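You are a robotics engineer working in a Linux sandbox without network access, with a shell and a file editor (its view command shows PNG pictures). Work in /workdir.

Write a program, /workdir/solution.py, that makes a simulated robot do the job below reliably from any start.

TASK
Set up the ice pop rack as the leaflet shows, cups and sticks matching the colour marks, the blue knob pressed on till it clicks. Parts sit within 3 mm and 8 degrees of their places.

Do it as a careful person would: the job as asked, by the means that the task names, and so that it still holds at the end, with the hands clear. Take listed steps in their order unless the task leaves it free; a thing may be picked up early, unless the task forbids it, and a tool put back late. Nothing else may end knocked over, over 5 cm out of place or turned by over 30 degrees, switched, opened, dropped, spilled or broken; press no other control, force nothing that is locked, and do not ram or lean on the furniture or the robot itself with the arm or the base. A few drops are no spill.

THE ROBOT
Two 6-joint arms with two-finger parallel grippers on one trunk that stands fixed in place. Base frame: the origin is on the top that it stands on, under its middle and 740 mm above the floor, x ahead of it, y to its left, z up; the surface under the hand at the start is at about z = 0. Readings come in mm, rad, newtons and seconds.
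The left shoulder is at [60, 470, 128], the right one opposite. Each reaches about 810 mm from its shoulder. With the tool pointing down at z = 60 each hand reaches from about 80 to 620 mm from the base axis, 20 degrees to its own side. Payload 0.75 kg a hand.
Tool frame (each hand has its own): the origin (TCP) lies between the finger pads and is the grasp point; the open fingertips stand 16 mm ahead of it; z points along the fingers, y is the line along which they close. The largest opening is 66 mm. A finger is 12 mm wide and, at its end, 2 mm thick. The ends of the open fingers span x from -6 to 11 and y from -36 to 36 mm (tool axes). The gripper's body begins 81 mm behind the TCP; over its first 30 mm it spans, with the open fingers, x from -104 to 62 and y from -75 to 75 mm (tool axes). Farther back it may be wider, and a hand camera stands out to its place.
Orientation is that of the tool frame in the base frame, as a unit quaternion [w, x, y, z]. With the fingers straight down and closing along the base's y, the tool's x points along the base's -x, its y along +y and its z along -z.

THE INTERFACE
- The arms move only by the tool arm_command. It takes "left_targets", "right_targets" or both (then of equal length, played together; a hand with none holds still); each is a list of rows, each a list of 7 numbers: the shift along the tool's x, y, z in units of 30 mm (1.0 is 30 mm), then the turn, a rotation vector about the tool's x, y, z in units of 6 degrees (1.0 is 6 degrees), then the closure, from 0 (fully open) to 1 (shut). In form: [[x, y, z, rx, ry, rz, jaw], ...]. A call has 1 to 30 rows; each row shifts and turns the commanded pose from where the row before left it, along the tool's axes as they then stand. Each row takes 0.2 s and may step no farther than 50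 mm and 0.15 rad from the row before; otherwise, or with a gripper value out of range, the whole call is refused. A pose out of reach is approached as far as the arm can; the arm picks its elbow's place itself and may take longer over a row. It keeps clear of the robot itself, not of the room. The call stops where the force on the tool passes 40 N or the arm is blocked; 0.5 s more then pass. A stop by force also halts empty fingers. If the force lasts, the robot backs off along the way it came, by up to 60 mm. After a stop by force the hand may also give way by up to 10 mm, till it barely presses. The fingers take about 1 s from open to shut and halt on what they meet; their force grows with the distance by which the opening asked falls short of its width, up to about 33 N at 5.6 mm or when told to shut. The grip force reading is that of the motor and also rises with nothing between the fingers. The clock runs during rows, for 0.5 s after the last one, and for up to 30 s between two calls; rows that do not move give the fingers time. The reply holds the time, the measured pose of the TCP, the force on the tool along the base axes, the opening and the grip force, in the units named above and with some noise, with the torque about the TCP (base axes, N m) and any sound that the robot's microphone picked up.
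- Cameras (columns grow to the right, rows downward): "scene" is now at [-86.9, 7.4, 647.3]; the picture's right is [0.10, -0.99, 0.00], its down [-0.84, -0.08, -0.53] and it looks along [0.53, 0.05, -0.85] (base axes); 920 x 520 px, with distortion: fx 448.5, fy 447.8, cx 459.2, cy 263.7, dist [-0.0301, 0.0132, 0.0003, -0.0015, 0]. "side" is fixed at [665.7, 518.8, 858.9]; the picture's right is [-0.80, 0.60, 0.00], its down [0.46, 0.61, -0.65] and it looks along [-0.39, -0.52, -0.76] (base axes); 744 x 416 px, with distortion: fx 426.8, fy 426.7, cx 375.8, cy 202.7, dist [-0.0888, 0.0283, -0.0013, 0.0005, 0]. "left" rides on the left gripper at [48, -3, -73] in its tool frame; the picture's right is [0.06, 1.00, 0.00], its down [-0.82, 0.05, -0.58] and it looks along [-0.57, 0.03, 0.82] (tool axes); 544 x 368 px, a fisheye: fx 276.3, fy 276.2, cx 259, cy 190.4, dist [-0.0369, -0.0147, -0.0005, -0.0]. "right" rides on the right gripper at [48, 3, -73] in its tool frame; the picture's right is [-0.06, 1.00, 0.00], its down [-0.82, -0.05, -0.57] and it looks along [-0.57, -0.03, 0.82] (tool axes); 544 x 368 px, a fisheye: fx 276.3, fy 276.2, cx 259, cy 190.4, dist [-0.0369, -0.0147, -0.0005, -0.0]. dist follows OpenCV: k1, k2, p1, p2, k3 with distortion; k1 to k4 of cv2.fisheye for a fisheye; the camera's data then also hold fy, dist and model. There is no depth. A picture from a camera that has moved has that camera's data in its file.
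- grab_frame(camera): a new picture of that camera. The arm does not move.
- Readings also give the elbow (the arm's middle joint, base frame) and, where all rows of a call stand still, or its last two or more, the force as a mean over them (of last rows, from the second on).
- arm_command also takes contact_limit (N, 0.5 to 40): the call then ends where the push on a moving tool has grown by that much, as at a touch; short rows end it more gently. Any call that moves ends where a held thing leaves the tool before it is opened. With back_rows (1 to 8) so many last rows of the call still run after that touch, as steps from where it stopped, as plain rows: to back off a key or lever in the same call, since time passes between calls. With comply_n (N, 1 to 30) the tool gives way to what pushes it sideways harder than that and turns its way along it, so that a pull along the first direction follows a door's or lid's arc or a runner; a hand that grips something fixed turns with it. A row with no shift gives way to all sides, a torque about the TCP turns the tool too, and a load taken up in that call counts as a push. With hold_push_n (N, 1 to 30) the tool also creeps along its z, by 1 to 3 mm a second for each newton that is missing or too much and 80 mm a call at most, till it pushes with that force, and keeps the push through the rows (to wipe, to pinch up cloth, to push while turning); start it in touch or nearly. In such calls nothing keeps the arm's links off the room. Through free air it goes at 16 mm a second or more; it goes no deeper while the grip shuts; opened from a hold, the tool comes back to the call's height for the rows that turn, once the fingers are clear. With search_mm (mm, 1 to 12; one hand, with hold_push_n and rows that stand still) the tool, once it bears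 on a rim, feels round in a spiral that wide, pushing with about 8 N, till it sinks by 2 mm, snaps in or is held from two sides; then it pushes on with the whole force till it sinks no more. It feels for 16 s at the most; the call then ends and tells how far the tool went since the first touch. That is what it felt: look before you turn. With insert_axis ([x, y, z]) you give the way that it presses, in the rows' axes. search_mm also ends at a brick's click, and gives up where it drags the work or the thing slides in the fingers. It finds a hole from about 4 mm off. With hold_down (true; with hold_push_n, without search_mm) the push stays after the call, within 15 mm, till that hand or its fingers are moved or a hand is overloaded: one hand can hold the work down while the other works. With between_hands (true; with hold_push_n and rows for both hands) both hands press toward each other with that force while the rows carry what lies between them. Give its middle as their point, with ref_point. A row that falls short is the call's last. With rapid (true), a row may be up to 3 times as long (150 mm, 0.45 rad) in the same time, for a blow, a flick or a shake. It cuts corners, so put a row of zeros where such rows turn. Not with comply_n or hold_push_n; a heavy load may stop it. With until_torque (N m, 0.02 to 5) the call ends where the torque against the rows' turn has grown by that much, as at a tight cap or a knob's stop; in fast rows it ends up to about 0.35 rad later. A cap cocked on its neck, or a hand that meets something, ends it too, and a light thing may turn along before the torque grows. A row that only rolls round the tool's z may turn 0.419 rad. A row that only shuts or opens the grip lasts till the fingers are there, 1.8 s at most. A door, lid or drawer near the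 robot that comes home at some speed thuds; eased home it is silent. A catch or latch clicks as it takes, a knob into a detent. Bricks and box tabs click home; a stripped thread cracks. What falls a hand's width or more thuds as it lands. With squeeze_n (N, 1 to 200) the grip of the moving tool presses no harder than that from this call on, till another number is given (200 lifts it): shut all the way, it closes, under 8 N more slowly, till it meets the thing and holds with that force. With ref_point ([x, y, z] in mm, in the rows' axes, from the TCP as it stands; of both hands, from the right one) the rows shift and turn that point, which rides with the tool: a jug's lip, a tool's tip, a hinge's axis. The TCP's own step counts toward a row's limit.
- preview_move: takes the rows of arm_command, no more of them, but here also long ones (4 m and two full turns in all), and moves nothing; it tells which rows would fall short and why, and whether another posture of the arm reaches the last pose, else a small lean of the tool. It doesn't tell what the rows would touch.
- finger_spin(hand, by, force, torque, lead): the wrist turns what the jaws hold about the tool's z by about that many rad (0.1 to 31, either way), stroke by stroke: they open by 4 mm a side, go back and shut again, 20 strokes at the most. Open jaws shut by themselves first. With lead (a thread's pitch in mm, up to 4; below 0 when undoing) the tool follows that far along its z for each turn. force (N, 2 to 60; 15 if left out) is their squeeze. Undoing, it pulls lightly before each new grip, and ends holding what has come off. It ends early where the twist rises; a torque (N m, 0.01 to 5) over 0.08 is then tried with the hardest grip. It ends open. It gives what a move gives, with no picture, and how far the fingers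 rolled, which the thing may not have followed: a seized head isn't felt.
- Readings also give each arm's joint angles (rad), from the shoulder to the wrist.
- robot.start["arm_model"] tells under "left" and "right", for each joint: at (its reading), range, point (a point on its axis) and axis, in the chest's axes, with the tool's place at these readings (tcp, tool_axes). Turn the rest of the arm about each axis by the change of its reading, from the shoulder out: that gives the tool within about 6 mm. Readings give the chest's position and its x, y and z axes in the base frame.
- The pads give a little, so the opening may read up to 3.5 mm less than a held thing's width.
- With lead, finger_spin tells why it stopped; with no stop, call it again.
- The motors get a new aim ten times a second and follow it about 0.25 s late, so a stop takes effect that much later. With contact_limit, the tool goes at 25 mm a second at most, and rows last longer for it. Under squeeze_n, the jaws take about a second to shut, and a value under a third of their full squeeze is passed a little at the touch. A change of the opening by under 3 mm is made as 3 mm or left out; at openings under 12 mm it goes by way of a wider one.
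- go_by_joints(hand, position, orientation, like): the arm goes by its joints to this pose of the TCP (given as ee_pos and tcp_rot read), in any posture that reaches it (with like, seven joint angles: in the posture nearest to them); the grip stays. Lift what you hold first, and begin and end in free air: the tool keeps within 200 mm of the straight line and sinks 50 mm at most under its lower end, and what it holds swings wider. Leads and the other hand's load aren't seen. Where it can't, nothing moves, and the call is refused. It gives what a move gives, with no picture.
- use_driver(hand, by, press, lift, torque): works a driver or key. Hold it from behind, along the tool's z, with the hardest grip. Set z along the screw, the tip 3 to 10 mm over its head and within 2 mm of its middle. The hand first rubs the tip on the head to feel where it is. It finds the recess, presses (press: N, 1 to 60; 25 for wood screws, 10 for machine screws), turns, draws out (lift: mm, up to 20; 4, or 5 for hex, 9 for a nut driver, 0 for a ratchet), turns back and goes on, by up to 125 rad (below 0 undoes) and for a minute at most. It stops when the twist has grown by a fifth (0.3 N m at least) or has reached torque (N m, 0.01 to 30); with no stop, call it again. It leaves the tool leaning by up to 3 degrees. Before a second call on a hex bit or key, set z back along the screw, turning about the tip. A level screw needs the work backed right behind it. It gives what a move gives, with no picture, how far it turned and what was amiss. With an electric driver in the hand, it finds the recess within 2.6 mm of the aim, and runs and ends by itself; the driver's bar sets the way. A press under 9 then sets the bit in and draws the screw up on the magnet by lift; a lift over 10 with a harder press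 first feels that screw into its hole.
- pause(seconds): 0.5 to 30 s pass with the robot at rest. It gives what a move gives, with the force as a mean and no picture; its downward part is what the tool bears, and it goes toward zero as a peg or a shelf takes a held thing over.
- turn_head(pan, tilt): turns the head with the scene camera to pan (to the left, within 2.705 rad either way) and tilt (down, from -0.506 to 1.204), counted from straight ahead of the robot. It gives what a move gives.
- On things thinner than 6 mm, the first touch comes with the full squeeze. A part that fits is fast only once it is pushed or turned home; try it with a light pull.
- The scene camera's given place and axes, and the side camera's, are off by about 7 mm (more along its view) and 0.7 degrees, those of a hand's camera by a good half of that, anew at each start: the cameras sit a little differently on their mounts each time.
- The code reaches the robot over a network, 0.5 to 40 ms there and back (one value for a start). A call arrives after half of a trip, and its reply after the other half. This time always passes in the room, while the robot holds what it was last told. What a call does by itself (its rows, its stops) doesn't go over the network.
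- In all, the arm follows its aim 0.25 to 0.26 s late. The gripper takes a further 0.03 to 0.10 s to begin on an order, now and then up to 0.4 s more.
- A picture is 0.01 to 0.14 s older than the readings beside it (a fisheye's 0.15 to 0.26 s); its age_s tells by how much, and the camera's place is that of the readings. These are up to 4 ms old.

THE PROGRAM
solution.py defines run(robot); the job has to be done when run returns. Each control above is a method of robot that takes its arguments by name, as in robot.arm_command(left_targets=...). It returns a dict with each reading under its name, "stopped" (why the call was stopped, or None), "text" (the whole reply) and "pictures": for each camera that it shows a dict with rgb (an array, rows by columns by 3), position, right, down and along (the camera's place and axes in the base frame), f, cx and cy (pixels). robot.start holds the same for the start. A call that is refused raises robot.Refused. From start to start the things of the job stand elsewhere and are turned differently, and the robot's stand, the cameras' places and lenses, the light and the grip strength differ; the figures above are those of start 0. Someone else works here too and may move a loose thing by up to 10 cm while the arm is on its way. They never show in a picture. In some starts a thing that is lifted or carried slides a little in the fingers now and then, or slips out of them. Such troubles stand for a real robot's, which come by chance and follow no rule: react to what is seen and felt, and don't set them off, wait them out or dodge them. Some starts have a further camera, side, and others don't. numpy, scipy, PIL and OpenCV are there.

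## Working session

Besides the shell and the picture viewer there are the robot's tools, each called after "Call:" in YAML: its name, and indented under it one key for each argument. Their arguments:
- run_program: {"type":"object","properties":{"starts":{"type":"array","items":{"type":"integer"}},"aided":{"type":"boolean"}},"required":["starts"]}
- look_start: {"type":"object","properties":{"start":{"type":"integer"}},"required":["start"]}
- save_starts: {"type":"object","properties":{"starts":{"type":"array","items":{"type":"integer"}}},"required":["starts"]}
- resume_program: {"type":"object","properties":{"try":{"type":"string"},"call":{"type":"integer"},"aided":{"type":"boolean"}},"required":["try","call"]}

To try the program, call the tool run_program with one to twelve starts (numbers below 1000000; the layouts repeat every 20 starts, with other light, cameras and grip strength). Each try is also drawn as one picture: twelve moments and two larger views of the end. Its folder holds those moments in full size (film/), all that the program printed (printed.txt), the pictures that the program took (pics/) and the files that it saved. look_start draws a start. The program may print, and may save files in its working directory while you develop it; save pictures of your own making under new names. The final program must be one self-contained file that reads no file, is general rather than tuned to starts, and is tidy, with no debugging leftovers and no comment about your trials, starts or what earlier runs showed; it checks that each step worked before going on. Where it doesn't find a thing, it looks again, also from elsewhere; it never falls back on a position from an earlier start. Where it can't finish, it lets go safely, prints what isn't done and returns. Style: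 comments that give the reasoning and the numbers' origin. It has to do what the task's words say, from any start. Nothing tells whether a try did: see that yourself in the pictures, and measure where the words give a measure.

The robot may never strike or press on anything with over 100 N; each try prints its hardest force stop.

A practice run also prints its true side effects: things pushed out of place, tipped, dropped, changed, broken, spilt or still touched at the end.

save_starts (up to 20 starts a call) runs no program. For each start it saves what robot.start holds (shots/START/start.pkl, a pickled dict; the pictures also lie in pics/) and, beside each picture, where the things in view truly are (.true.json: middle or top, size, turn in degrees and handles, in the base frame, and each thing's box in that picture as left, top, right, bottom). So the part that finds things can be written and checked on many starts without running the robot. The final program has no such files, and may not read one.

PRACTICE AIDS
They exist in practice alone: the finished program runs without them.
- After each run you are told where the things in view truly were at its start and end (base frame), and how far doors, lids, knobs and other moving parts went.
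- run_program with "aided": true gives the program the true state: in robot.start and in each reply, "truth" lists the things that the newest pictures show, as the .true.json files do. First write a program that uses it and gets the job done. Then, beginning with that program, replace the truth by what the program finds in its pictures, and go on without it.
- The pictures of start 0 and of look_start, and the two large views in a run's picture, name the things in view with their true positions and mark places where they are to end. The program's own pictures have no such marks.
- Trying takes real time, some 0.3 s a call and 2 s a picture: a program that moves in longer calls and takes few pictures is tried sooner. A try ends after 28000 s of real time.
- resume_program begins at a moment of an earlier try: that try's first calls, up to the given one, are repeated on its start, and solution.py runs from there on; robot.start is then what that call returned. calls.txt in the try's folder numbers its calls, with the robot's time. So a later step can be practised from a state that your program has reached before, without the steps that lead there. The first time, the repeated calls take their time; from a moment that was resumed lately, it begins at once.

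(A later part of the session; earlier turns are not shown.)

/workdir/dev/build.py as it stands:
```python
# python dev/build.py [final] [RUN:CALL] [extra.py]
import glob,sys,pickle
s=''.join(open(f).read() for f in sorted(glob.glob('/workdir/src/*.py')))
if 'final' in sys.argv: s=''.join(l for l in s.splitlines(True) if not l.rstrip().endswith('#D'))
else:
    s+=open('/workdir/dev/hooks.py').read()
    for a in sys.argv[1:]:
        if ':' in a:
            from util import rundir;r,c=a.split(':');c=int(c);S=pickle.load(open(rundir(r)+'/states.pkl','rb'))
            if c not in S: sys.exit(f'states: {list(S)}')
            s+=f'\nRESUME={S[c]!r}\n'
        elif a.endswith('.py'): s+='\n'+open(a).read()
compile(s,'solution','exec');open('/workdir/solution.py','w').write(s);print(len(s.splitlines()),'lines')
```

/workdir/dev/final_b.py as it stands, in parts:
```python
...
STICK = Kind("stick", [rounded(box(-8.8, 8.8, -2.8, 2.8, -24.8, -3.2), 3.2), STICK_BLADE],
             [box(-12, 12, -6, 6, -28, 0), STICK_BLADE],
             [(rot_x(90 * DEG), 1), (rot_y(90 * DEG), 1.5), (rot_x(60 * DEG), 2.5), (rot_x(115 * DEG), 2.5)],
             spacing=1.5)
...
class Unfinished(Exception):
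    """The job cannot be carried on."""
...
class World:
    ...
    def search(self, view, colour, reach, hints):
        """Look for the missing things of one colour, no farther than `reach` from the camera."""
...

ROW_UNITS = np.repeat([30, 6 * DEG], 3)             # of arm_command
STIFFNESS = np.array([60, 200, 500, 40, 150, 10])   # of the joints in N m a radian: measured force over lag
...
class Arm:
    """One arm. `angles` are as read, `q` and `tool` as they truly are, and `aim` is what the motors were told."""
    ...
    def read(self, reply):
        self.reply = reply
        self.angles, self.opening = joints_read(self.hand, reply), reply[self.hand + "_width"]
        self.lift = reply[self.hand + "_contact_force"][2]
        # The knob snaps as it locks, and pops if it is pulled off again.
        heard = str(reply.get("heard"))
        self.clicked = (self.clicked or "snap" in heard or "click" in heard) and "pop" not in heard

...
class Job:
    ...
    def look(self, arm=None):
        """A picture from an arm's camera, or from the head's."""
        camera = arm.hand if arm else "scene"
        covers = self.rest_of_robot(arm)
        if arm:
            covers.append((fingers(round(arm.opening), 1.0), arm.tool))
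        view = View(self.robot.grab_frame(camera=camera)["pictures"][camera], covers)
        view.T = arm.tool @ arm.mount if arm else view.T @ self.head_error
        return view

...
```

View /workdir/runs/038_start178/film.png

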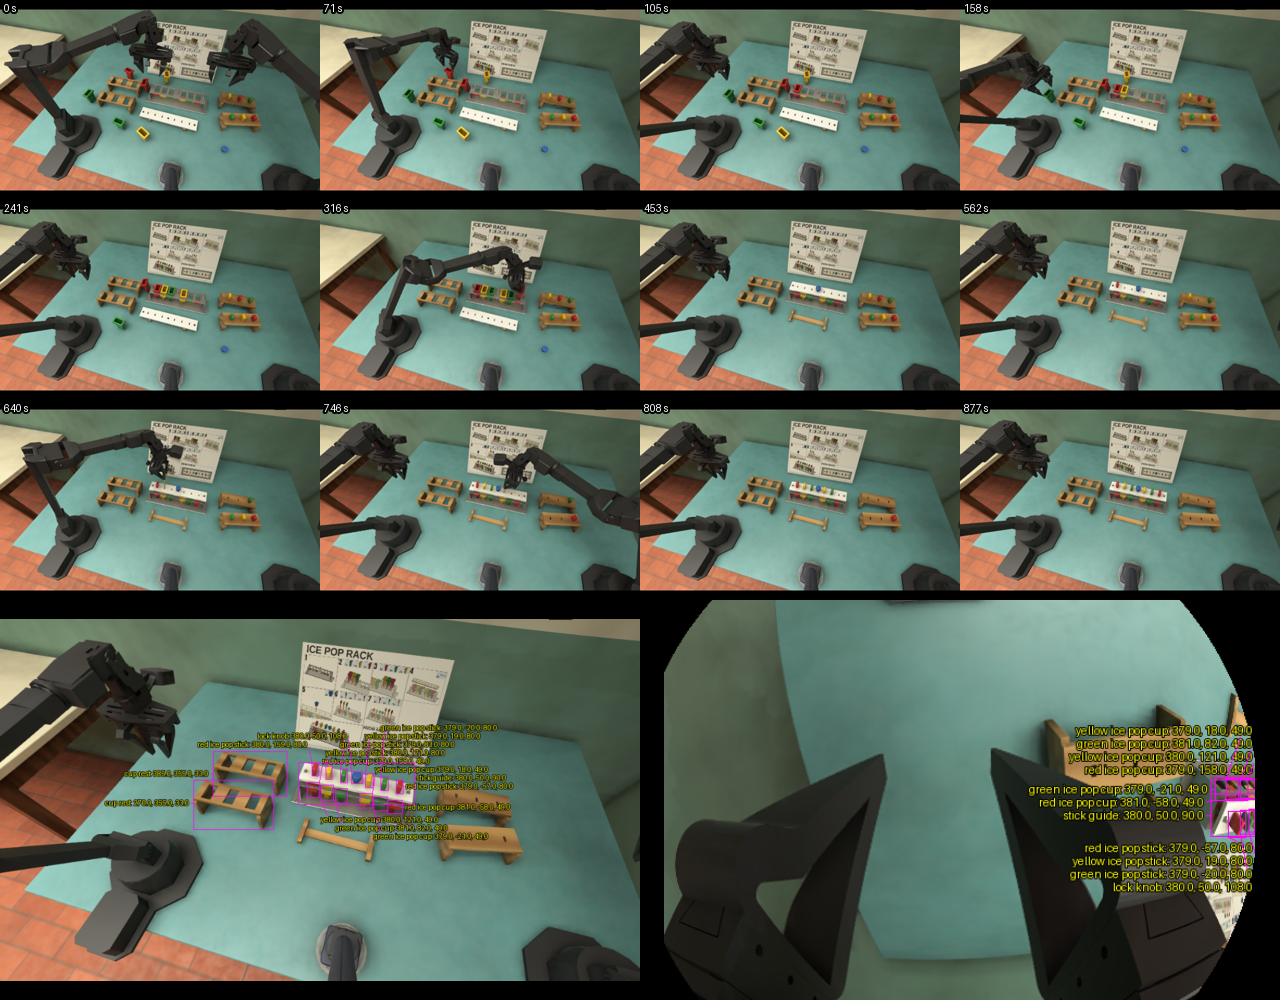

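```bash
cd /workdir; cat > dev/_t.py <<'EOF'
import glob,re,collections,numpy as np
rows=[]
for f in sorted(glob.glob('/workdir/runs/0[123]*/notes.txt')):
    run=int(f.split('/')[-2][:3])
    if run not in (16,19,22,23,24,28,32,37): continue
    L=open(f).read().split('\n');last=None;arm=None;n=0
    for i,l in enumerate(L):
        if '===== the knob' in l: arm=re.findall(r"\('(\w+)', \S+ (-?\d+)",l)[0]
        if '] press' in l:
            m=re.search(r'press (\d+) \[(.*?)\] \[(.*?)\]',l);last=(int(m[1]),[float(x) for x in m[3].split(',')],[round(float(x)) for x in m[2].split()]);n+=last[0]==8
        if 'snap' in l:
            nxt=L[i+1]
            rows.append((last[0] if last else 0,f.split('/')[-2],arm,n,last and last[1],last and round(np.linalg.norm(last[1])),last and last[2][:2],'STOP' if 'stop' in nxt else ''))
rows.sort(key=lambda r:r[0])
print(collections.Counter(r[0] for r in rows))
for r in rows[-22:]: print(r)
EOF
python dev/_t.py
```

```text
Counter({12: 14, 24: 14, 16: 13, 20: 12, 28: 9, 32: 7, 8: 4, 36: 1, 40: 1})
(24, '024_start108', ('right', '10'), 1, [-12.2, -16.6, 22.1], 30, [381, -47], '')
(24, '024_start110', ('right', '10'), 2, [-3.4, -4.9, 18.9], 20, [380, -47], '')
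(24, '024_start113', ('right', '0'), 1, [-11.0, -10.5, 20.3], 25, [387, -149], '')
(24, '028_start125', ('right', '10'), 1, [-5.2, -7.7, 6.9], 12, [376, -49], '')
(28, '022_start70', ('right', '10'), 1, [1.1, 1.7, 16.3], 16, [384, -47], '')
(28, '022_start73', ('right', '0'), 1, [-1.5, -1.8, 29.0], 29, [386, -149], '')
(28, '022_start77', ('right', '10'), 1, [1.1, 2.2, 18.4], 19, [334, -1], '')
(28, '023_start99', ('left', '20'), 1, [5.0, -8.0, 20.8], 23, [383, 6], '')
(28, '024_start101', ('right', '10'), 1, [-3.4, -3.0, 20.7], 21, [379, -52], '')
(28, '024_start109', ('right', '10'), 1, [-2.4, -2.2, 28.8], 29, [379, -51], '')
(28, '024_start117', ('left', '10'), 1, [-3.1, 6.0, 28.1], 29, [335, -6], '')
(28, '028_start133', ('right', '0'), 1, [-4.3, -3.7, 28.9], 29, [387, -148], '')
(28, '028_start138', ('right', '20'), 1, [0.4, 1.2, 20.0], 20, [383, 50], 'STOP')
(32, '016_start32', ('right', '10'), 1, [0.0, -2.3, 20.4], 21, [379, -52], '')
(32, '022_start78', ('right', '20'), 1, [-14.6, -20.9, 12.9], 29, [383, 51], '')
(32, '023_start82', ('right', '10'), 1, [-4.1, -6.4, 20.5], 22, [381, -47], '')
(32, '023_start85', ('right', '20'), 1, [5.9, 3.4, 23.1], 24, [372, -52], '')
(32, '024_start115', ('right', '20'), 1, [-14.0, -18.9, 14.8], 28, [378, 48], '')
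(32, '028_start123', ('right', '20'), 1, [0.4, 1.0, 24.2], 24, [381, 54], 'STOP')
(32, '032_start156', ('left', '20'), 1, [-4.2, 7.6, 22.9], 24, [386, 48], '')
(36, '016_start20', ('right', '-10'), 1, [2.0, 1.7, 23.9], 24, [322, -49], '')
(40, '022_start75', ('right', '20'), 1, [-8.9, -14.0, 23.3], 29, [379, 46], '')
```

```bash
cd /workdir; grep "===== the knob" runs/028_start138/notes.txt; cat > dev/x_weak.py <<'EOF'
# practise the way on after two presses that were too weak; ends once the knob is home
_press = Arm.press
_n = [0]
def press(arm, limit):
    _n[0] += 1
    if _n[0] > 2: _press(arm, limit)
Arm.press = press
_work = Job.work_on
def work_on(job, seat):
    if seat.kind is STICK: raise Unfinished("end of the experiment")
    _work(job, seat)
Job.work_on = work_on
EOF
cd dev; c=$(grep "===== the knob" ../runs/028_start138/notes.txt | head -1 | sed 's/^\[\([0-9]*\).*/\1/'); echo $c; python build.py 28/138:$c x_weak.py
```

```text
[227 359s] ===== the knob [ 168.14 -213.18   13.  ] 0 [('right', 26, 20, 0.8)]
227
2360 lines
```

Call:
resume_program:
  try: "028_start138"
  call: 227

```text
start 138: the program ran to its end; ended at 464 s after 84 calls; force stops 0; side effects: none; picture: runs/039_start138/film.png
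truly, at the start (base frame, mm): red ice pop cup middle [479.0, 366.0, 37.0], turned -19.0 degrees; red ice pop stick middle [326.0, -325.0, 48.0], turned -78.0 degrees; yellow ice pop cup middle [127.0, 155.0, 37.0], turned -27.0 degrees; yellow ice pop stick middle [429.0, -213.0, 48.0], turned -89.0 degrees; green ice pop cup middle [261.0, 510.0, 37.0], turned 83.0 degrees; green ice pop stick middle [305.0, -223.0, 48.0], turned -78.0 degrees; yellow ice pop cup middle [506.0, 138.0, 37.0], turned 108.0 degrees; yellow ice pop stick middle [315.0, -274.0, 48.0], turned -78.0 degrees; green ice pop cup middle [149.0, 281.0, 37.0], turned 172.0 degrees; green ice pop stick middle [430.0, -317.0, 48.0], turned -89.0 degrees; red ice pop cup middle [413.0, 234.0, 38.0], turned 96.0 degrees; red ice pop stick middle [429.0, -265.0, 48.0], turned -89.0 degrees; stick guide middle [251.0, 67.0, 18.0], turned -91.0 degrees; lock knob middle [165.0, -213.0, 13.0], turned -177.0 degrees; stick rest middle [315.0, -274.0, 31.0], turned -78.0 degrees; stick rest middle [429.0, -265.0, 31.0], turned -89.0 degrees
truly, at the end (base frame, mm): red ice pop cup middle [380.0, 158.0, 49.0], turned -89.0 degrees; red ice pop stick middle [326.0, -325.0, 48.0], turned -78.0 degrees; yellow ice pop cup middle [381.0, 120.0, 49.0], turned -90.0 degrees; yellow ice pop stick middle [429.0, -213.0, 48.0], turned -89.0 degrees; green ice pop cup middle [380.0, 82.0, 49.0], turned -91.0 degrees; green ice pop stick middle [305.0, -223.0, 48.0], turned -78.0 degrees; yellow ice pop cup middle [381.0, 18.0, 49.0], turned 90.0 degrees; yellow ice pop stick middle [315.0, -274.0, 48.0], turned -78.0 degrees; green ice pop cup middle [381.0, -20.0, 49.0], turned 89.0 degrees; green ice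 pop stick middle [430.0, -317.0, 48.0], turned -89.0 degrees; red ice pop cup middle [381.0, -57.0, 49.0], turned -90.0 degrees; red ice pop stick middle [429.0, -265.0, 48.0], turned -89.0 degrees; stick guide middle [381.0, 49.0, 90.0], turned -90.0 degrees; lock knob middle [380.0, 50.0, 108.0], turned -131.0 degrees; cup rest middle [270.0, 355.0, 33.0], turned -90.0 degrees; cup rest middle [385.0, 355.0, 33.0], turned -90.0 degrees
Not finished: end of the experiment.
Not in its place: the red stick.
Not in its place: the yellow stick.
Not in its place: the green stick.
Not in its place: the red stick.
Not in its place: the yellow stick.
Not in its place: the green stick.
```

```bash
cd /workdir; cp dev/final_b.py solution.py; grep "=====\|press\|SOUND\|check\|CHECK\|survey" runs/039_start138/notes.txt | cut -c1-170
```

```text
[0 359s] ===== the knob [ 168.14 -213.18   13.  ] 0 [('right', 26, 20, 0.8)]
[48 418s] CHECK FAILED
[50 424s] survey lost []
[50 424s] ===== the knob [381.15  49.01 110.81] 0 [('left', 26, 10, 0.0)]
[52 429s] CHECK FAILED
[73 451s] press 8 [383.72  46.84 126.36] [2.1, -3.1, 4.6] [0.07, 0.0, -0.06] [  4.32   5.12 -18.78  -1.79  16.42   0.9 ]
[74 452s] press 12 [383.62  46.74 126.14] [1.4, -2.9, 9.4] [0.16, 0.0, 0.01] [  4.28  14.15 -14.08  -1.25  14.66   3.41]
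[75 453s] press 16 [383.62  46.75 125.54] [-5.7, 8.1, 9.3] [-0.27, -0.15, 0.01] [ 4.52 22.35 -9.22 -2.21 12.65  1.15]
[76 454s] press 20 [383.62  46.75 125.34] [-8.1, 8.9, 12.4] [-0.25, -0.21, 0.02] [ 4.52 32.89 -7.21 -2.48 13.83  1.13]
[77 454s] press 24 [383.81  46.64 124.74] [-3.7, 4.3, 18.9] [-0.01, -0.07, -0.02] [ 4.33 42.46 -4.86 -2.73 15.65  0.9 ]
[78 455s] SOUND ['heard: snap']
[78 455s] press 28 [383.91  46.24 124.24] [1.5, -1.5, 26.1] [0.0, -0.26, 0.0] [ 4.66 51.32 -1.   -3.05 16.66  1.22]
[82 459s] check the knob [-0.96  0.96  0.84] 0.82 -1.38 0.27
[84 464s] survey lost []
```

Call:
run_program:
  starts: [162,164,167,168,170,172,175,177,183,184,196,198]

```text
start 162: the program ran to its end; ended at 820 s after 578 calls; force stops 0; side effects: none; picture: runs/040_start162/film.png
truly, at the start (base frame, mm): red ice pop cup middle [144.0, 19.0, 37.0], turned 144.0 degrees; red ice pop stick middle [297.0, -425.0, 48.0], turned -96.0 degrees; yellow ice pop cup middle [140.0, 308.0, 37.0], turned -103.0 degrees; yellow ice pop stick middle [480.0, -240.0, 48.0], turned -102.0 degrees; green ice pop cup middle [492.0, 143.0, 37.0], turned -107.0 degrees; green ice pop stick middle [307.0, -322.0, 48.0], turned -96.0 degrees; yellow ice pop cup middle [339.0, 420.0, 37.0], turned 98.0 degrees; yellow ice pop stick middle [302.0, -373.0, 48.0], turned -96.0 degrees; green ice pop cup middle [177.0, 134.0, 37.0], turned 150.0 degrees; green ice pop stick middle [459.0, -342.0, 48.0], turned -102.0 degrees; red ice pop cup middle [480.0, -13.0, 37.0], turned 171.0 degrees; red ice pop stick middle [470.0, -291.0, 48.0], turned -102.0 degrees; stick guide middle [268.0, -41.0, 18.0], turned -93.0 degrees; lock knob middle [429.0, -414.0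, 13.0], turned 104.0 degrees; wooden rest middle [268.0, -41.0, 7.0], turned -93.0 degrees; cup rest middle [385.0, 255.0, 33.0], turned -90.0 degrees
truly, at the end (base frame, mm): red ice pop cup middle [379.0, 58.0, 49.0], turned 90.0 degrees; red ice pop stick middle [379.0, -160.0, 80.0], turned -90.0 degrees; yellow ice pop cup middle [380.0, -82.0, 49.0], turned 91.0 degrees; yellow ice pop stick middle [381.0, 18.0, 80.0], turned -90.0 degrees; green ice pop cup middle [380.0, -18.0, 49.0], turned -90.0 degrees; green ice pop stick middle [379.0, -20.0, 80.0], turned -90.0 degrees; yellow ice pop cup middle [381.0, 20.0, 49.0], turned 90.0 degrees; yellow ice pop stick middle [380.0, -83.0, 80.0], turned -90.0 degrees; green ice pop cup middle [381.0, -121.0, 49.0], turned 90.0 degrees; green ice pop stick middle [379.0, -122.0, 80.0], turned -90.0 degrees; red ice pop cup middle [381.0, -158.0, 49.0], turned -90.0 degrees; red ice pop stick middle [380.0, 57.0, 80.0], turned -91.0 degrees; stick guide middle [380.0, -51.0, 90.0], turned -90.0 degrees; lock knob middle [380.0, -50.0, 108.0], turned 100.0 degrees; stick rest middle [303.0, -373.0, 31.0], turned -96.0 degrees; cup rest middle [270.0, 255.0, 33.0], turned -90.0 degrees
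The rack is set up.

start 164: the program ran to its end; ended at 837 s after 582 calls; force stops 1, the hardest at 40 N; side effects: none; picture: runs/040_start164/film.png
truly, at the start (base frame, mm): red ice pop cup middle [438.0, 83.0, 37.0], turned -40.0 degrees; red ice pop stick middle [209.0, -369.0, 48.0], turned -76.0 degrees; yellow ice pop cup middle [225.0, 492.0, 37.0], turned -168.0 degrees; yellow ice pop stick middle [323.0, -219.0, 48.0], turned -91.0 degrees; green ice pop cup middle [101.0, 53.0, 37.0], turned -172.0 degrees; green ice pop stick middle [184.0, -268.0, 48.0], turned -76.0 degrees; yellow ice pop cup middle [410.0, 169.0, 37.0], turned -167.0 degrees; yellow ice pop stick middle [197.0, -319.0, 48.0], turned -76.0 degrees; green ice pop cup middle [59.0, 176.0, 37.0], turned 38.0 degrees; green ice pop stick middle [322.0, -323.0, 48.0], turned -91.0 degrees; red ice pop cup middle [264.0, 177.0, 37.0], turned -54.0 degrees; red ice pop stick middle [322.0, -271.0, 48.0], turned -91.0 degrees; stick guide middle [191.0, -13.0, 18.0], turned -90.0 degrees; lock knob middle [415.0, -46.0, 13.0], turned -124.0 degrees; stick rest middle [322.0, -271.0, 31.0], turned -91.0 degrees; stick rest middle [197.0, -319.0, 31.0], turned -76.0 degrees
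truly, at the end (base frame, mm): red ice pop cup middle [331.0, -109.0, 49.0], turned -90.0 degrees; red ice pop stick middle [331.0, -108.0, 80.0], turned -90.0 degrees; yellow ice pop cup middle [330.0, 70.0, 49.0], turned 90.0 degrees; yellow ice pop stick middle [330.0, 69.0, 80.0], turned -89.0 degrees; green ice pop cup middle [330.0, -71.0, 49.0], turned -90.0 degrees; green ice pop stick middle [330.0, 30.0, 80.0], turned -90.0 degrees; yellow ice pop cup middle [330.0, -32.0, 49.0], turned 90.0 degrees; yellow ice pop stick middle [331.0, -33.0, 80.0], turned -91.0 degrees; green ice pop cup middle [330.0, 33.0, 49.0], turned 90.0 degrees; green ice pop stick middle [331.0, -70.0, 80.0], turned -91.0 degrees; red ice pop cup middle [329.0, 109.0, 49.0], turned -90.0 degrees; red ice pop stick middle [330.0, 107.0, 80.0], turned -89.0 degrees; stick guide middle [330.0, -1.0, 90.0], turned -90.0 degrees; lock knob middle [330.0, 0.0, 108.0], turned 167.0 degrees; stick rest middle [196.0, -319.0, 31.0], turned -76.0 degrees; cup rest middle [220.0, 305.0, 33.0], turned -90.0 degrees
The rack is set up.

start 167: the program ran to its end; ended at 690 s after 473 calls; force stops 0; side effects: none; picture: runs/040_start167/film.png
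truly, at the start (base frame, mm): red ice pop cup middle [268.0, 420.0, 37.0], turned 27.0 degrees; red ice pop stick middle [248.0, -483.0, 48.0], turned -103.0 degrees; yellow ice pop cup middle [129.0, 157.0, 37.0], turned -132.0 degrees; yellow ice pop stick middle [429.0, -284.0, 48.0], turned -102.0 degrees; green ice pop cup middle [447.0, -51.0, 37.0], turned 151.0 degrees; green ice pop stick middle [271.0, -382.0, 48.0], turned -103.0 degrees; yellow ice pop cup middle [486.0, 200.0, 37.0], turned 19.0 degrees; yellow ice pop stick middle [259.0, -433.0, 48.0], turned -103.0 degrees; green ice pop cup middle [341.0, 364.0, 37.0], turned 23.0 degrees; green ice pop stick middle [407.0, -386.0, 48.0], turned -102.0 degrees; red ice pop cup middle [430.0, -183.0, 37.0], turned 134.0 degrees; red ice pop stick middle [418.0, -335.0, 48.0], turned -102.0 degrees; stick guide middle [195.0, -58.0, 18.0], turned -77.0 degrees; lock knob middle [70.0, -216.0, 13.0], turned 18.0 degrees; cup rest middle [335.0, 205.0, 33.0], turned -90.0 degrees; stick rest middle [418.0, -335.0, 31.0], turned -102.0 degrees
truly, at the end (base frame, mm): red ice pop cup middle [330.0, 9.0, 49.0], turned -90.0 degrees; red ice pop stick middle [328.0, -208.0, 80.0], turned -90.0 degrees; yellow ice pop cup middle [331.0, -133.0, 49.0], turned -90.0 degrees; yellow ice pop stick middle [330.0, -29.0, 80.0], turned -88.0 degrees; green ice pop cup middle [331.0, -170.0, 49.0], turned -90.0 degrees; green ice pop stick middle [329.0, -67.0, 80.0], turned -88.0 degrees; yellow ice pop cup middle [330.0, -30.0, 49.0], turned -90.0 degrees; yellow ice pop stick middle [329.0, -132.0, 80.0], turned -89.0 degrees; green ice pop cup middle [331.0, -69.0, 49.0], turned -90.0 degrees; green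 ice pop stick middle [329.0, -170.0, 80.0], turned -90.0 degrees; red ice pop cup middle [330.0, -209.0, 49.0], turned -90.0 degrees; red ice pop stick middle [329.0, 9.0, 80.0], turned -87.0 degrees; stick guide middle [329.0, -99.0, 90.0], turned -90.0 degrees; lock knob middle [330.0, -100.0, 108.0], turned -30.0 degrees; stick rest middle [260.0, -433.0, 31.0], turned -102.0 degrees; stick rest middle [417.0, -335.0, 31.0], turned -102.0 degrees
The rack is set up.

start 168: the program ran to its end; ended at 748 s after 534 calls; force stops 0; side effects: none; picture: runs/040_start168/film.png
truly, at the start (base frame, mm): red ice pop cup middle [473.0, -94.0, 37.0], turned 21.0 degrees; red ice pop stick middle [252.0, -416.0, 48.0], turned -98.0 degrees; yellow ice pop cup middle [448.0, 422.0, 37.0], turned 152.0 degrees; yellow ice pop stick middle [409.0, -306.0, 48.0], turned -75.0 degrees; green ice pop cup middle [156.0, 131.0, 37.0], turned -44.0 degrees; green ice pop stick middle [266.0, -313.0, 48.0], turned -98.0 degrees; yellow ice pop cup middle [478.0, 212.0, 37.0], turned 1.0 degrees; yellow ice pop stick middle [259.0, -364.0, 48.0], turned -98.0 degrees; green ice pop cup middle [367.0, 435.0, 37.0], turned 44.0 degrees; green ice pop stick middle [437.0, -407.0, 48.0], turned -75.0 degrees; red ice pop cup middle [75.0, 241.0, 37.0], turned -98.0 degrees; red ice pop stick middle [423.0, -356.0, 48.0], turned -75.0 degrees; stick guide middle [250.0, -71.0, 18.0], turned -93.0 degrees; lock knob middle [118.0, -79.0, 13.0], turned -13.0 degrees; stick rest middle [259.0, -364.0, 31.0], turned -98.0 degrees; stick rest middle [423.0, -356.0, 31.0], turned -75.0 degrees
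truly, at the end (base frame, mm): red ice pop cup middle [379.0, -158.0, 49.0], turned 90.0 degrees; red ice pop stick middle [380.0, -159.0, 80.0], turned -90.0 degrees; yellow ice pop cup middle [380.0, 20.0, 49.0], turned 90.0 degrees; yellow ice pop stick middle [381.0, 19.0, 80.0], turned -90.0 degrees; green ice pop cup middle [379.0, -120.0, 49.0], turned -91.0 degrees; green ice pop stick middle [379.0, -19.0, 80.0], turned -89.0 degrees; yellow ice pop cup middle [380.0, -82.0, 49.0], turned -89.0 degrees; yellow ice pop stick middle [380.0, -83.0, 80.0], turned -91.0 degrees; green ice pop cup middle [380.0, -18.0, 49.0], turned -90.0 degrees; green ice pop stick middle [381.0, -121.0, 80.0], turned 90.0 degrees; red ice pop cup middle [380.0, 58.0, 49.0], turned -91.0 degrees; red ice pop stick middle [381.0, 57.0, 80.0], turned -90.0 degrees; stick guide middle [380.0, -51.0, 90.0], turned -90.0 degrees; lock knob middle [380.0, -50.0, 108.0], turned -54.0 degrees; stick rest middle [259.0, -364.0, 31.0], turned -98.0 degrees; stick rest middle [423.0, -356.0, 31.0], turned -75.0 degrees
The rack is set up.

start 170: the program ran to its end; ended at 596 s after 317 calls; force stops 0; side effects: none; picture: runs/040_start170/film.png
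truly, at the start (base frame, mm): red ice pop cup middle [445.0, 105.0, 37.0], turned 2.0 degrees; red ice pop stick middle [257.0, -421.0, 48.0], turned -81.0 degrees; yellow ice pop cup middle [117.0, 100.0, 37.0], turned -116.0 degrees; yellow ice pop stick middle [426.0, -296.0, 48.0], turned -118.0 degrees; green ice pop cup middle [560.0, 307.0, 37.0], turned -30.0 degrees; green ice pop stick middle [240.0, -318.0, 48.0], turned -81.0 degrees; yellow ice pop cup middle [226.0, 433.0, 37.0], turned -138.0 degrees; yellow ice pop stick middle [249.0, -369.0, 48.0], turned -81.0 degrees; green ice pop cup middle [486.0, 330.0, 37.0], turned 47.0 degrees; green ice pop stick middle [378.0, -388.0, 48.0], turned -118.0 degrees; red ice pop cup middle [94.0, 211.0, 37.0], turned -132.0 degrees; red ice pop stick middle [402.0, -342.0, 48.0], turned -118.0 degrees; stick guide middle [272.0, -91.0, 18.0], turned -93.0 degrees; lock knob middle [117.0, -50.0, 13.0], turned 2.0 degrees; cup rest middle [385.0, 255.0, 33.0], turned -90.0 degrees; cup rest middle [270.0, 255.0, 33.0], turned -90.0 degrees
truly, at the end (base frame, mm): red ice pop cup middle [380.0, -159.0, 49.0], turned -89.0 degrees; red ice pop stick middle [257.0, -421.0, 48.0], turned -81.0 degrees; yellow ice pop cup middle [380.0, -83.0, 49.0], turned -90.0 degrees; yellow ice pop stick middle [426.0, -296.0, 48.0], turned -118.0 degrees; green ice pop cup middle [380.0, -120.0, 49.0], turned -90.0 degrees; green ice pop stick middle [240.0, -318.0, 48.0], turned -81.0 degrees; yellow ice pop cup middle [379.0, 20.0, 49.0], turned -90.0 degrees; yellow ice pop stick middle [249.0, -369.0, 48.0], turned -81.0 degrees; green ice pop cup middle [379.0, -19.0, 49.0], turned -90.0 degrees; green ice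 pop stick middle [378.0, -388.0, 48.0], turned -118.0 degrees; red ice pop cup middle [380.0, 58.0, 49.0], turned -91.0 degrees; red ice pop stick middle [402.0, -342.0, 48.0], turned -118.0 degrees; stick guide middle [380.0, -49.0, 90.0], turned -90.0 degrees; lock knob middle [117.0, -50.0, 13.0], turned 2.0 degrees; stick rest middle [249.0, -369.0, 31.0], turned -81.0 degrees; stick rest middle [402.0, -342.0, 31.0], turned -118.0 degrees
Not finished: neither hand gets at the yellow cup.
Not in its place: the red cup.
Not in its place: the yellow cup.
Not in its place: the green cup.
Not in its place: the red cup.
Not in its place: the yellow cup.
Not in its place: the green cup.
Not in its place: the red stick.
Not in its place: the yellow stick.
Not in its place: the green stick.
Not in its place: the red stick.
Not in its place: the yellow stick.
Not in its place: the green stick.
Not in its place: the guide.
Not in its place: the knob.

start 172: the program ran to its end; ended at 695 s after 480 calls; force stops 0; side effects: none; picture: runs/040_start172/film.png
truly, at the start (base frame, mm): red ice pop cup middle [370.0, 289.0, 41.0], turned -90.0 degrees; red ice pop stick middle [273.0, -406.0, 48.0], turned -96.0 degrees; yellow ice pop cup middle [65.0, 259.0, 37.0], turned 11.0 degrees; yellow ice pop stick middle [530.0, -284.0, 48.0], turned -118.0 degrees; green ice pop cup middle [479.0, 245.0, 37.0], turned -22.0 degrees; green ice pop stick middle [285.0, -303.0, 48.0], turned -96.0 degrees; yellow ice pop cup middle [480.0, 60.0, 37.0], turned 140.0 degrees; yellow ice pop stick middle [279.0, -354.0, 48.0], turned -96.0 degrees; green ice pop cup middle [251.0, 114.0, 37.0], turned -168.0 degrees; green ice pop stick middle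 [481.0, -376.0, 48.0], turned -118.0 degrees; red ice pop cup middle [181.0, 144.0, 37.0], turned 126.0 degrees; red ice pop stick middle [505.0, -330.0, 48.0], turned -118.0 degrees; stick guide middle [275.0, -94.0, 18.0], turned -93.0 degrees; lock knob middle [103.0, -193.0, 13.0], turned 73.0 degrees; wooden rest middle [275.0, -94.0, 7.0], turned -93.0 degrees; cup rest middle [270.0, 255.0, 33.0], turned -90.0 degrees
truly, at the end (base frame, mm): red ice pop cup middle [380.0, 58.0, 49.0], turned -90.0 degrees; red ice pop stick middle [378.0, -157.0, 80.0], turned -89.0 degrees; yellow ice pop cup middle [379.0, 19.0, 49.0], turned 90.0 degrees; yellow ice pop stick middle [380.0, 21.0, 80.0], turned -90.0 degrees; green ice pop cup middle [380.0, -17.0, 49.0], turned -90.0 degrees; green ice pop stick middle [380.0, -17.0, 80.0], turned -90.0 degrees; yellow ice pop cup middle [381.0, -82.0, 49.0], turned 90.0 degrees; yellow ice pop stick middle [379.0, -82.0, 80.0], turned -90.0 degrees; green ice pop cup middle [380.0, -120.0, 49.0], turned -91.0 degrees; green ice pop stick middle [379.0, -120.0, 80.0], turned -90.0 degrees; red ice pop cup middle [380.0, -157.0, 49.0], turned 90.0 degrees; red ice pop stick middle [379.0, 59.0, 80.0], turned -90.0 degrees; stick guide middle [379.0, -49.0, 90.0], turned -90.0 degrees; lock knob middle [380.0, -50.0, 108.0], turned 29.0 degrees; stick rest middle [279.0, -354.0, 31.0], turned -96.0 degrees; cup rest middle [270.0, 255.0, 33.0], turned -90.0 degrees
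The rack is set up.

start 175: the program ran to its end; ended at 858 s after 585 calls; force stops 0; side effects: none; picture: runs/040_start175/film.png
truly, at the start (base frame, mm): red ice pop cup middle [464.0, 271.0, 37.0], turned 169.0 degrees; red ice pop stick middle [311.0, -310.0, 48.0], turned -91.0 degrees; yellow ice pop cup middle [74.0, 309.0, 37.0], turned -21.0 degrees; yellow ice pop stick middle [501.0, -209.0, 48.0], turned -84.0 degrees; green ice pop cup middle [128.0, 91.0, 37.0], turned 85.0 degrees; green ice pop stick middle [313.0, -206.0, 48.0], turned -91.0 degrees; yellow ice pop cup middle [103.0, 161.0, 37.0], turned 39.0 degrees; yellow ice pop stick middle [312.0, -258.0, 48.0], turned -91.0 degrees; green ice pop cup middle [472.0, 198.0, 37.0], turned 59.0 degrees; green ice pop stick middle [511.0, -313.0, 48.0], turned -84.0 degrees; red ice pop cup middle [143.0, 256.0, 37.0], turned -96.0 degrees; red ice pop stick middle [506.0, -261.0, 48.0], turned -84.0 degrees; stick guide middle [266.0, 31.0, 18.0], turned -89.0 degrees; lock knob middle [172.0, -239.0, 13.0], turned 107.0 degrees; stick rest middle [312.0, -258.0, 31.0], turned -91.0 degrees; wooden rest middle [266.0, 31.0, 7.0], turned -89.0 degrees
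truly, at the end (base frame, mm): red ice pop cup middle [380.0, 158.0, 49.0], turned 90.0 degrees; red ice pop stick middle [381.0, -59.0, 80.0], turned -90.0 degrees; yellow ice pop cup middle [380.0, 120.0, 49.0], turned -90.0 degrees; yellow ice pop stick middle [381.0, 119.0, 80.0], turned -86.0 degrees; green ice pop cup middle [380.0, -21.0, 49.0], turned 90.0 degrees; green ice pop stick middle [380.0, 81.0, 80.0], turned -91.0 degrees; yellow ice pop cup middle [380.0, 19.0, 49.0], turned 90.0 degrees; yellow ice pop stick middle [380.0, 17.0, 80.0], turned -90.0 degrees; green ice pop cup middle [380.0, 82.0, 49.0], turned 90.0 degrees; green ice pop stick middle [380.0, -21.0, 80.0], turned -90.0 degrees; red ice pop cup middle [381.0, -59.0, 49.0], turned -90.0 degrees; red ice pop stick middle [380.0, 157.0, 80.0], turned -92.0 degrees; stick guide middle [381.0, 49.0, 90.0], turned -90.0 degrees; lock knob middle [380.0, 50.0, 108.0], turned -61.0 degrees; cup rest middle [270.0, 355.0, 33.0], turned -90.0 degrees; cup rest middle [385.0, 355.0, 33.0], turned -90.0 degrees
The rack is set up.

start 177: the program ran to its end; ended at 711 s after 496 calls; force stops 0; side effects: none; picture: runs/040_start177/film.png
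truly, at the start (base frame, mm): red ice pop cup middle [411.0, 294.0, 37.0], turned 11.0 degrees; red ice pop stick middle [233.0, -321.0, 48.0], turned -79.0 degrees; yellow ice pop cup middle [408.0, 478.0, 37.0], turned 151.0 degrees; yellow ice pop stick middle [365.0, -237.0, 48.0], turned -97.0 degrees; green ice pop cup middle [426.0, -73.0, 37.0], turned -102.0 degrees; green ice pop stick middle [213.0, -219.0, 48.0], turned -79.0 degrees; yellow ice pop cup middle [92.0, 102.0, 37.0], turned -141.0 degrees; yellow ice pop stick middle [223.0, -270.0, 48.0], turned -79.0 degrees; green ice pop cup middle [448.0, 373.0, 37.0], turned 122.0 degrees; green ice pop stick middle [352.0, -340.0, 48.0], turned -97.0 degrees; red ice pop cup middle [92.0, 233.0, 37.0], turned -69.0 degrees; red ice pop stick middle [359.0, -289.0, 48.0], turned -97.0 degrees; stick guide middle [217.0, -4.0, 18.0], turned -84.0 degrees; lock knob middle [133.0, -92.0, 13.0], turned 12.0 degrees; stick rest middle [359.0, -289.0, 31.0], turned -97.0 degrees; stick rest middle [223.0, -270.0, 31.0], turned -79.0 degrees
truly, at the end (base frame, mm): red ice pop cup middle [331.0, 108.0, 49.0], turned -90.0 degrees; red ice pop stick middle [331.0, -109.0, 80.0], turned -89.0 degrees; yellow ice pop cup middle [330.0, 70.0, 49.0], turned 90.0 degrees; yellow ice pop stick middle [330.0, 69.0, 80.0], turned -91.0 degrees; green ice pop cup middle [330.0, -71.0, 49.0], turned -90.0 degrees; green ice pop stick middle [330.0, 32.0, 80.0], turned -90.0 degrees; yellow ice pop cup middle [331.0, -32.0, 49.0], turned -90.0 degrees; yellow ice pop stick middle [331.0, -34.0, 80.0], turned -90.0 degrees; green ice pop cup middle [330.0, 32.0, 49.0], turned 90.0 degrees; green ice pop stick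 middle [330.0, -72.0, 80.0], turned -90.0 degrees; red ice pop cup middle [331.0, -107.0, 49.0], turned -90.0 degrees; red ice pop stick middle [330.0, 106.0, 80.0], turned -90.0 degrees; stick guide middle [330.0, -1.0, 90.0], turned -90.0 degrees; lock knob middle [330.0, 0.0, 108.0], turned 34.0 degrees; cup rest middle [220.0, 305.0, 33.0], turned -90.0 degrees; cup rest middle [335.0, 305.0, 33.0], turned -90.0 degrees
The rack is set up.

start 183: the program ran to its end; ended at 988 s after 671 calls; force stops 0; side effects: none; picture: runs/040_start183/film.png
truly, at the start (base frame, mm): red ice pop cup middle [195.0, 329.0, 37.0], turned 173.0 degrees; red ice pop stick middle [253.0, -317.0, 48.0], turned -111.0 degrees; yellow ice pop cup middle [153.0, 166.0, 37.0], turned -55.0 degrees; yellow ice pop stick middle [548.0, -204.0, 48.0], turned -105.0 degrees; green ice pop cup middle [485.0, 44.0, 37.0], turned -133.0 degrees; green ice pop stick middle [290.0, -220.0, 48.0], turned -111.0 degrees; yellow ice pop cup middle [454.0, 241.0, 13.0], turned 36.0 degrees; yellow ice pop stick middle [272.0, -269.0, 48.0], turned -111.0 degrees; green ice pop cup middle [475.0, 361.0, 37.0], turned 72.0 degrees; green ice pop stick middle [521.0, -304.0, 48.0], turned -105.0 degrees; red ice pop cup middle [52.0, 151.0, 37.0], turned -28.0 degrees; red ice pop stick middle [534.0, -254.0, 48.0], turned -105.0 degrees; stick guide middle [274.0, 15.0, 18.0], turned -89.0 degrees; lock knob middle [417.0, -162.0, 13.0], turned -159.0 degrees; stick rest middle [272.0, -269.0, 31.0], turned -111.0 degrees; wooden rest middle [274.0, 15.0, 7.0], turned -89.0 degrees
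truly, at the end (base frame, mm): red ice pop cup middle [380.0, 158.0, 49.0], turned 90.0 degrees; red ice pop stick middle [380.0, -59.0, 80.0], turned -90.0 degrees; yellow ice pop cup middle [380.0, 18.0, 49.0], turned -90.0 degrees; yellow ice pop stick middle [381.0, 120.0, 80.0], turned -90.0 degrees; green ice pop cup middle [381.0, -20.0, 49.0], turned -90.0 degrees; green ice pop stick middle [380.0, 82.0, 80.0], turned -90.0 degrees; yellow ice pop cup middle [380.0, 120.0, 49.0], turned 90.0 degrees; yellow ice pop stick middle [381.0, 17.0, 80.0], turned -90.0 degrees; green ice pop cup middle [379.0, 82.0, 49.0], turned -90.0 degrees; green ice pop stick middle [380.0, -20.0, 80.0], turned -92.0 degrees; red ice pop cup middle [380.0, -58.0, 49.0], turned 90.0 degrees; red ice pop stick middle [382.0, 157.0, 80.0], turned -90.0 degrees; stick guide middle [381.0, 50.0, 90.0], turned -90.0 degrees; lock knob middle [380.0, 50.0, 108.0], turned -134.0 degrees; cup rest middle [270.0, 355.0, 33.0], turned -90.0 degrees; cup rest middle [385.0, 355.0, 33.0], turned -90.0 degrees
The rack is set up.

start 184: the program ran to its end; ended at 747 s after 518 calls; force stops 0; side effects: none; picture: runs/040_start184/film.png
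truly, at the start (base frame, mm): red ice pop cup middle [438.0, 83.0, 37.0], turned -40.0 degrees; red ice pop stick middle [209.0, -369.0, 48.0], turned -76.0 degrees; yellow ice pop cup middle [225.0, 492.0, 37.0], turned -168.0 degrees; yellow ice pop stick middle [323.0, -219.0, 48.0], turned -91.0 degrees; green ice pop cup middle [101.0, 53.0, 37.0], turned -172.0 degrees; green ice pop stick middle [184.0, -268.0, 48.0], turned -76.0 degrees; yellow ice pop cup middle [410.0, 169.0, 37.0], turned -167.0 degrees; yellow ice pop stick middle [197.0, -319.0, 48.0], turned -76.0 degrees; green ice pop cup middle [59.0, 176.0, 37.0], turned 38.0 degrees; green ice pop stick middle [322.0, -323.0, 48.0], turned -91.0 degrees; red ice pop cup middle [264.0, 177.0, 37.0], turned -54.0 degrees; red ice pop stick middle [322.0, -271.0, 48.0], turned -91.0 degrees; stick guide middle [191.0, -13.0, 18.0], turned -90.0 degrees; lock knob middle [415.0, -46.0, 13.0], turned -124.0 degrees; stick rest middle [322.0, -271.0, 31.0], turned -91.0 degrees; stick rest middle [197.0, -319.0, 31.0], turned -76.0 degrees
truly, at the end (base frame, mm): red ice pop cup middle [330.0, -108.0, 49.0], turned -89.0 degrees; red ice pop stick middle [331.0, -107.0, 80.0], turned -89.0 degrees; yellow ice pop cup middle [331.0, 71.0, 49.0], turned 90.0 degrees; yellow ice pop stick middle [330.0, 70.0, 80.0], turned -89.0 degrees; green ice pop cup middle [331.0, -70.0, 49.0], turned -90.0 degrees; green ice pop stick middle [330.0, 32.0, 80.0], turned -90.0 degrees; yellow ice pop cup middle [330.0, -32.0, 49.0], turned 91.0 degrees; yellow ice pop stick middle [330.0, -32.0, 80.0], turned -89.0 degrees; green ice pop cup middle [331.0, 32.0, 49.0], turned 90.0 degrees; green ice pop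 stick middle [331.0, -70.0, 80.0], turned -90.0 degrees; red ice pop cup middle [330.0, 108.0, 49.0], turned -90.0 degrees; red ice pop stick middle [331.0, 109.0, 80.0], turned -89.0 degrees; stick guide middle [331.0, 0.0, 90.0], turned -90.0 degrees; lock knob middle [330.0, 0.0, 108.0], turned 167.0 degrees; stick rest middle [196.0, -319.0, 31.0], turned -76.0 degrees; cup rest middle [220.0, 305.0, 33.0], turned -90.0 degrees
The rack is set up.

start 196: the program ran to its end; ended at 1026 s after 754 calls; force stops 0; side effects: none; picture: runs/040_start196/film.png
truly, at the start (base frame, mm): red ice pop cup middle [483.0, 229.0, 37.0], turned -80.0 degrees; red ice pop stick middle [227.0, -319.0, 48.0], turned -91.0 degrees; yellow ice pop cup middle [166.0, 257.0, 37.0], turned 28.0 degrees; yellow ice pop stick middle [540.0, -176.0, 48.0], turned -87.0 degrees; green ice pop cup middle [465.0, -77.0, 37.0], turned -169.0 degrees; green ice pop stick middle [229.0, -215.0, 48.0], turned -91.0 degrees; yellow ice pop cup middle [489.0, 329.0, 37.0], turned -2.0 degrees; yellow ice pop stick middle [228.0, -267.0, 48.0], turned -91.0 degrees; green ice pop cup middle [469.0, 481.0, 37.0], turned 113.0 degrees; green ice pop stick middle [546.0, -280.0, 48.0], turned -87.0 degrees; red ice pop cup middle [154.0, 161.0, 37.0], turned -116.0 degrees; red ice pop stick middle [543.0, -228.0, 48.0], turned -87.0 degrees; stick guide middle [255.0, 50.0, 18.0], turned -90.0 degrees; lock knob middle [320.0, -32.0, 13.0], turned 8.0 degrees; wooden rest middle [255.0, 50.0, 7.0], turned -90.0 degrees; cup rest middle [270.0, 355.0, 33.0], turned -90.0 degrees
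truly, at the end (base frame, mm): red ice pop cup middle [379.0, 158.0, 49.0], turned -90.0 degrees; red ice pop stick middle [379.0, -59.0, 80.0], turned -90.0 degrees; yellow ice pop cup middle [380.0, 17.0, 49.0], turned -90.0 degrees; yellow ice pop stick middle [380.0, 120.0, 80.0], turned -91.0 degrees; green ice pop cup middle [380.0, -20.0, 49.0], turned -90.0 degrees; green ice pop stick middle [379.0, 81.0, 80.0], turned -90.0 degrees; yellow ice pop cup middle [380.0, 121.0, 49.0], turned -90.0 degrees; yellow ice pop stick middle [380.0, 17.0, 80.0], turned -90.0 degrees; green ice pop cup middle [380.0, 82.0, 49.0], turned 90.0 degrees; green ice pop stick middle [378.0, -20.0, 80.0], turned -90.0 degrees; red ice pop cup middle [380.0, -58.0, 49.0], turned -88.0 degrees; red ice pop stick middle [379.0, 158.0, 80.0], turned -90.0 degrees; stick guide middle [379.0, 49.0, 90.0], turned -90.0 degrees; lock knob middle [380.0, 50.0, 108.0], turned -36.0 degrees; cup rest middle [270.0, 355.0, 33.0], turned -90.0 degrees; cup rest middle [385.0, 355.0, 33.0], turned -90.0 degrees
The rack is set up.

start 198: the program ran to its end; ended at 821 s after 559 calls; force stops 0; side effects: none; picture: runs/040_start198/film.png
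truly, at the start (base frame, mm): red ice pop cup middle [479.0, 366.0, 37.0], turned -19.0 degrees; red ice pop stick middle [326.0, -325.0, 48.0], turned -78.0 degrees; yellow ice pop cup middle [127.0, 155.0, 37.0], turned -27.0 degrees; yellow ice pop stick middle [429.0, -214.0, 48.0], turned -89.0 degrees; green ice pop cup middle [261.0, 509.0, 37.0], turned 83.0 degrees; green ice pop stick middle [305.0, -223.0, 48.0], turned -78.0 degrees; yellow ice pop cup middle [506.0, 138.0, 37.0], turned 108.0 degrees; yellow ice pop stick middle [315.0, -274.0, 48.0], turned -78.0 degrees; green ice pop cup middle [149.0, 281.0, 37.0], turned 172.0 degrees; green ice pop stick middle [430.0, -318.0, 48.0], turned -89.0 degrees; red ice pop cup middle [413.0, 234.0, 38.0], turned 96.0 degrees; red ice pop stick middle [429.0, -266.0, 48.0], turned -89.0 degrees; stick guide middle [251.0, 67.0, 18.0], turned -91.0 degrees; lock knob middle [165.0, -213.0, 13.0], turned -177.0 degrees; stick rest middle [315.0, -274.0, 31.0], turned -78.0 degrees; wooden rest middle [251.0, 67.0, 7.0], turned -91.0 degrees
truly, at the end (base frame, mm): red ice pop cup middle [381.0, 158.0, 49.0], turned -90.0 degrees; red ice pop stick middle [381.0, -59.0, 80.0], turned -90.0 degrees; yellow ice pop cup middle [380.0, 121.0, 49.0], turned -90.0 degrees; yellow ice pop stick middle [381.0, 119.0, 80.0], turned -89.0 degrees; green ice pop cup middle [381.0, 83.0, 49.0], turned -90.0 degrees; green ice pop stick middle [381.0, 82.0, 80.0], turned -90.0 degrees; yellow ice pop cup middle [381.0, 18.0, 49.0], turned 90.0 degrees; yellow ice pop stick middle [381.0, 17.0, 80.0], turned -90.0 degrees; green ice pop cup middle [381.0, -21.0, 49.0], turned 90.0 degrees; green ice pop stick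 middle [381.0, -22.0, 80.0], turned -90.0 degrees; red ice pop cup middle [380.0, -58.0, 49.0], turned -90.0 degrees; red ice pop stick middle [381.0, 157.0, 80.0], turned -90.0 degrees; stick guide middle [381.0, 49.0, 90.0], turned -90.0 degrees; lock knob middle [380.0, 50.0, 108.0], turned -132.0 degrees; cup rest middle [270.0, 355.0, 33.0], turned -90.0 degrees; cup rest middle [385.0, 355.0, 33.0], turned -90.0 degrees
The rack is set up.
```

```bash
cd /workdir; ls runs/040_start170/pics/*.png | tail -42 | xargs -n1 basename | tr '\n' ' '; tail -60 runs/040_start170/calls.txt | tr '\n' ';' | sed 's/arm_command/A/g;s/grab_frame/G/g'
```

```text
164_right.png 166_scene.png 168_left.png 170_left.png 180_left.png 191_scene.png 193_right.png 195_right.png 206_right.png 209_right.png 224_right.png 226_scene.png 228_left.png 230_left.png 239_left.png 249_scene.png 251_right.png 253_right.png 264_right.png 266_right.png 279_right.png 282_scene.png 284_right.png 286_right.png 295_right.png 302_right.png 311_right.png 313_scene.png 314_scene.png 315_left.png 317_right.png 320_left.png 324_right.png 327_left.png 330_right.png 334_left.png 337_right.png 341_right.png 344_left.png 348_left.png 351_right.png 353_right.png 258 418.8 s A;259 420.3 s A;260 422.0 s A;261 425.6 s A;262 427.3 s A;263 427.4 s G;264 429.2 s A;265 430.6 s A;266 431.8 s A;267 432.9 s A;268 434.1 s A;269 434.1 s G;270 435.4 s A;271 436.5 s A;272 437.6 s A;273 438.8 s A;274 439.9 s A;275 441.1 s A;276 442.0 s A;277 444.2 s A;278 444.2 s G;279 449.6 s A;280 449.6 s G;281 453.3 s G;282 456.8 s G;283 462.9 s A;284 462.9 s G;285 470.5 s A;286 473.1 s A;287 473.1 s G;288 478.5 s A;289 481.4 s A;290 481.5 s G;291 484.8 s A;292 488.0 s A;293 488.0 s G;294 495.5 s A;295 502.1 s A;296 502.2 s G;297 510.5 s A;298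 516.7 s A;299 516.7 s G;300 524.0 s A;301 530.1 s A;302 530.2 s G;303 538.7 s A;304 542.2 s A;305 542.3 s G;306 549.1 s A;307 555.3 s A;308 555.3 s G;309 567.7 s A;310 570.6 s A;311 570.7 s G;312 576.7 s A;313 580.0 s A;314 580.0 s G;315 586.4 s A;316 586.5 s G;317 595.9 s A;
```

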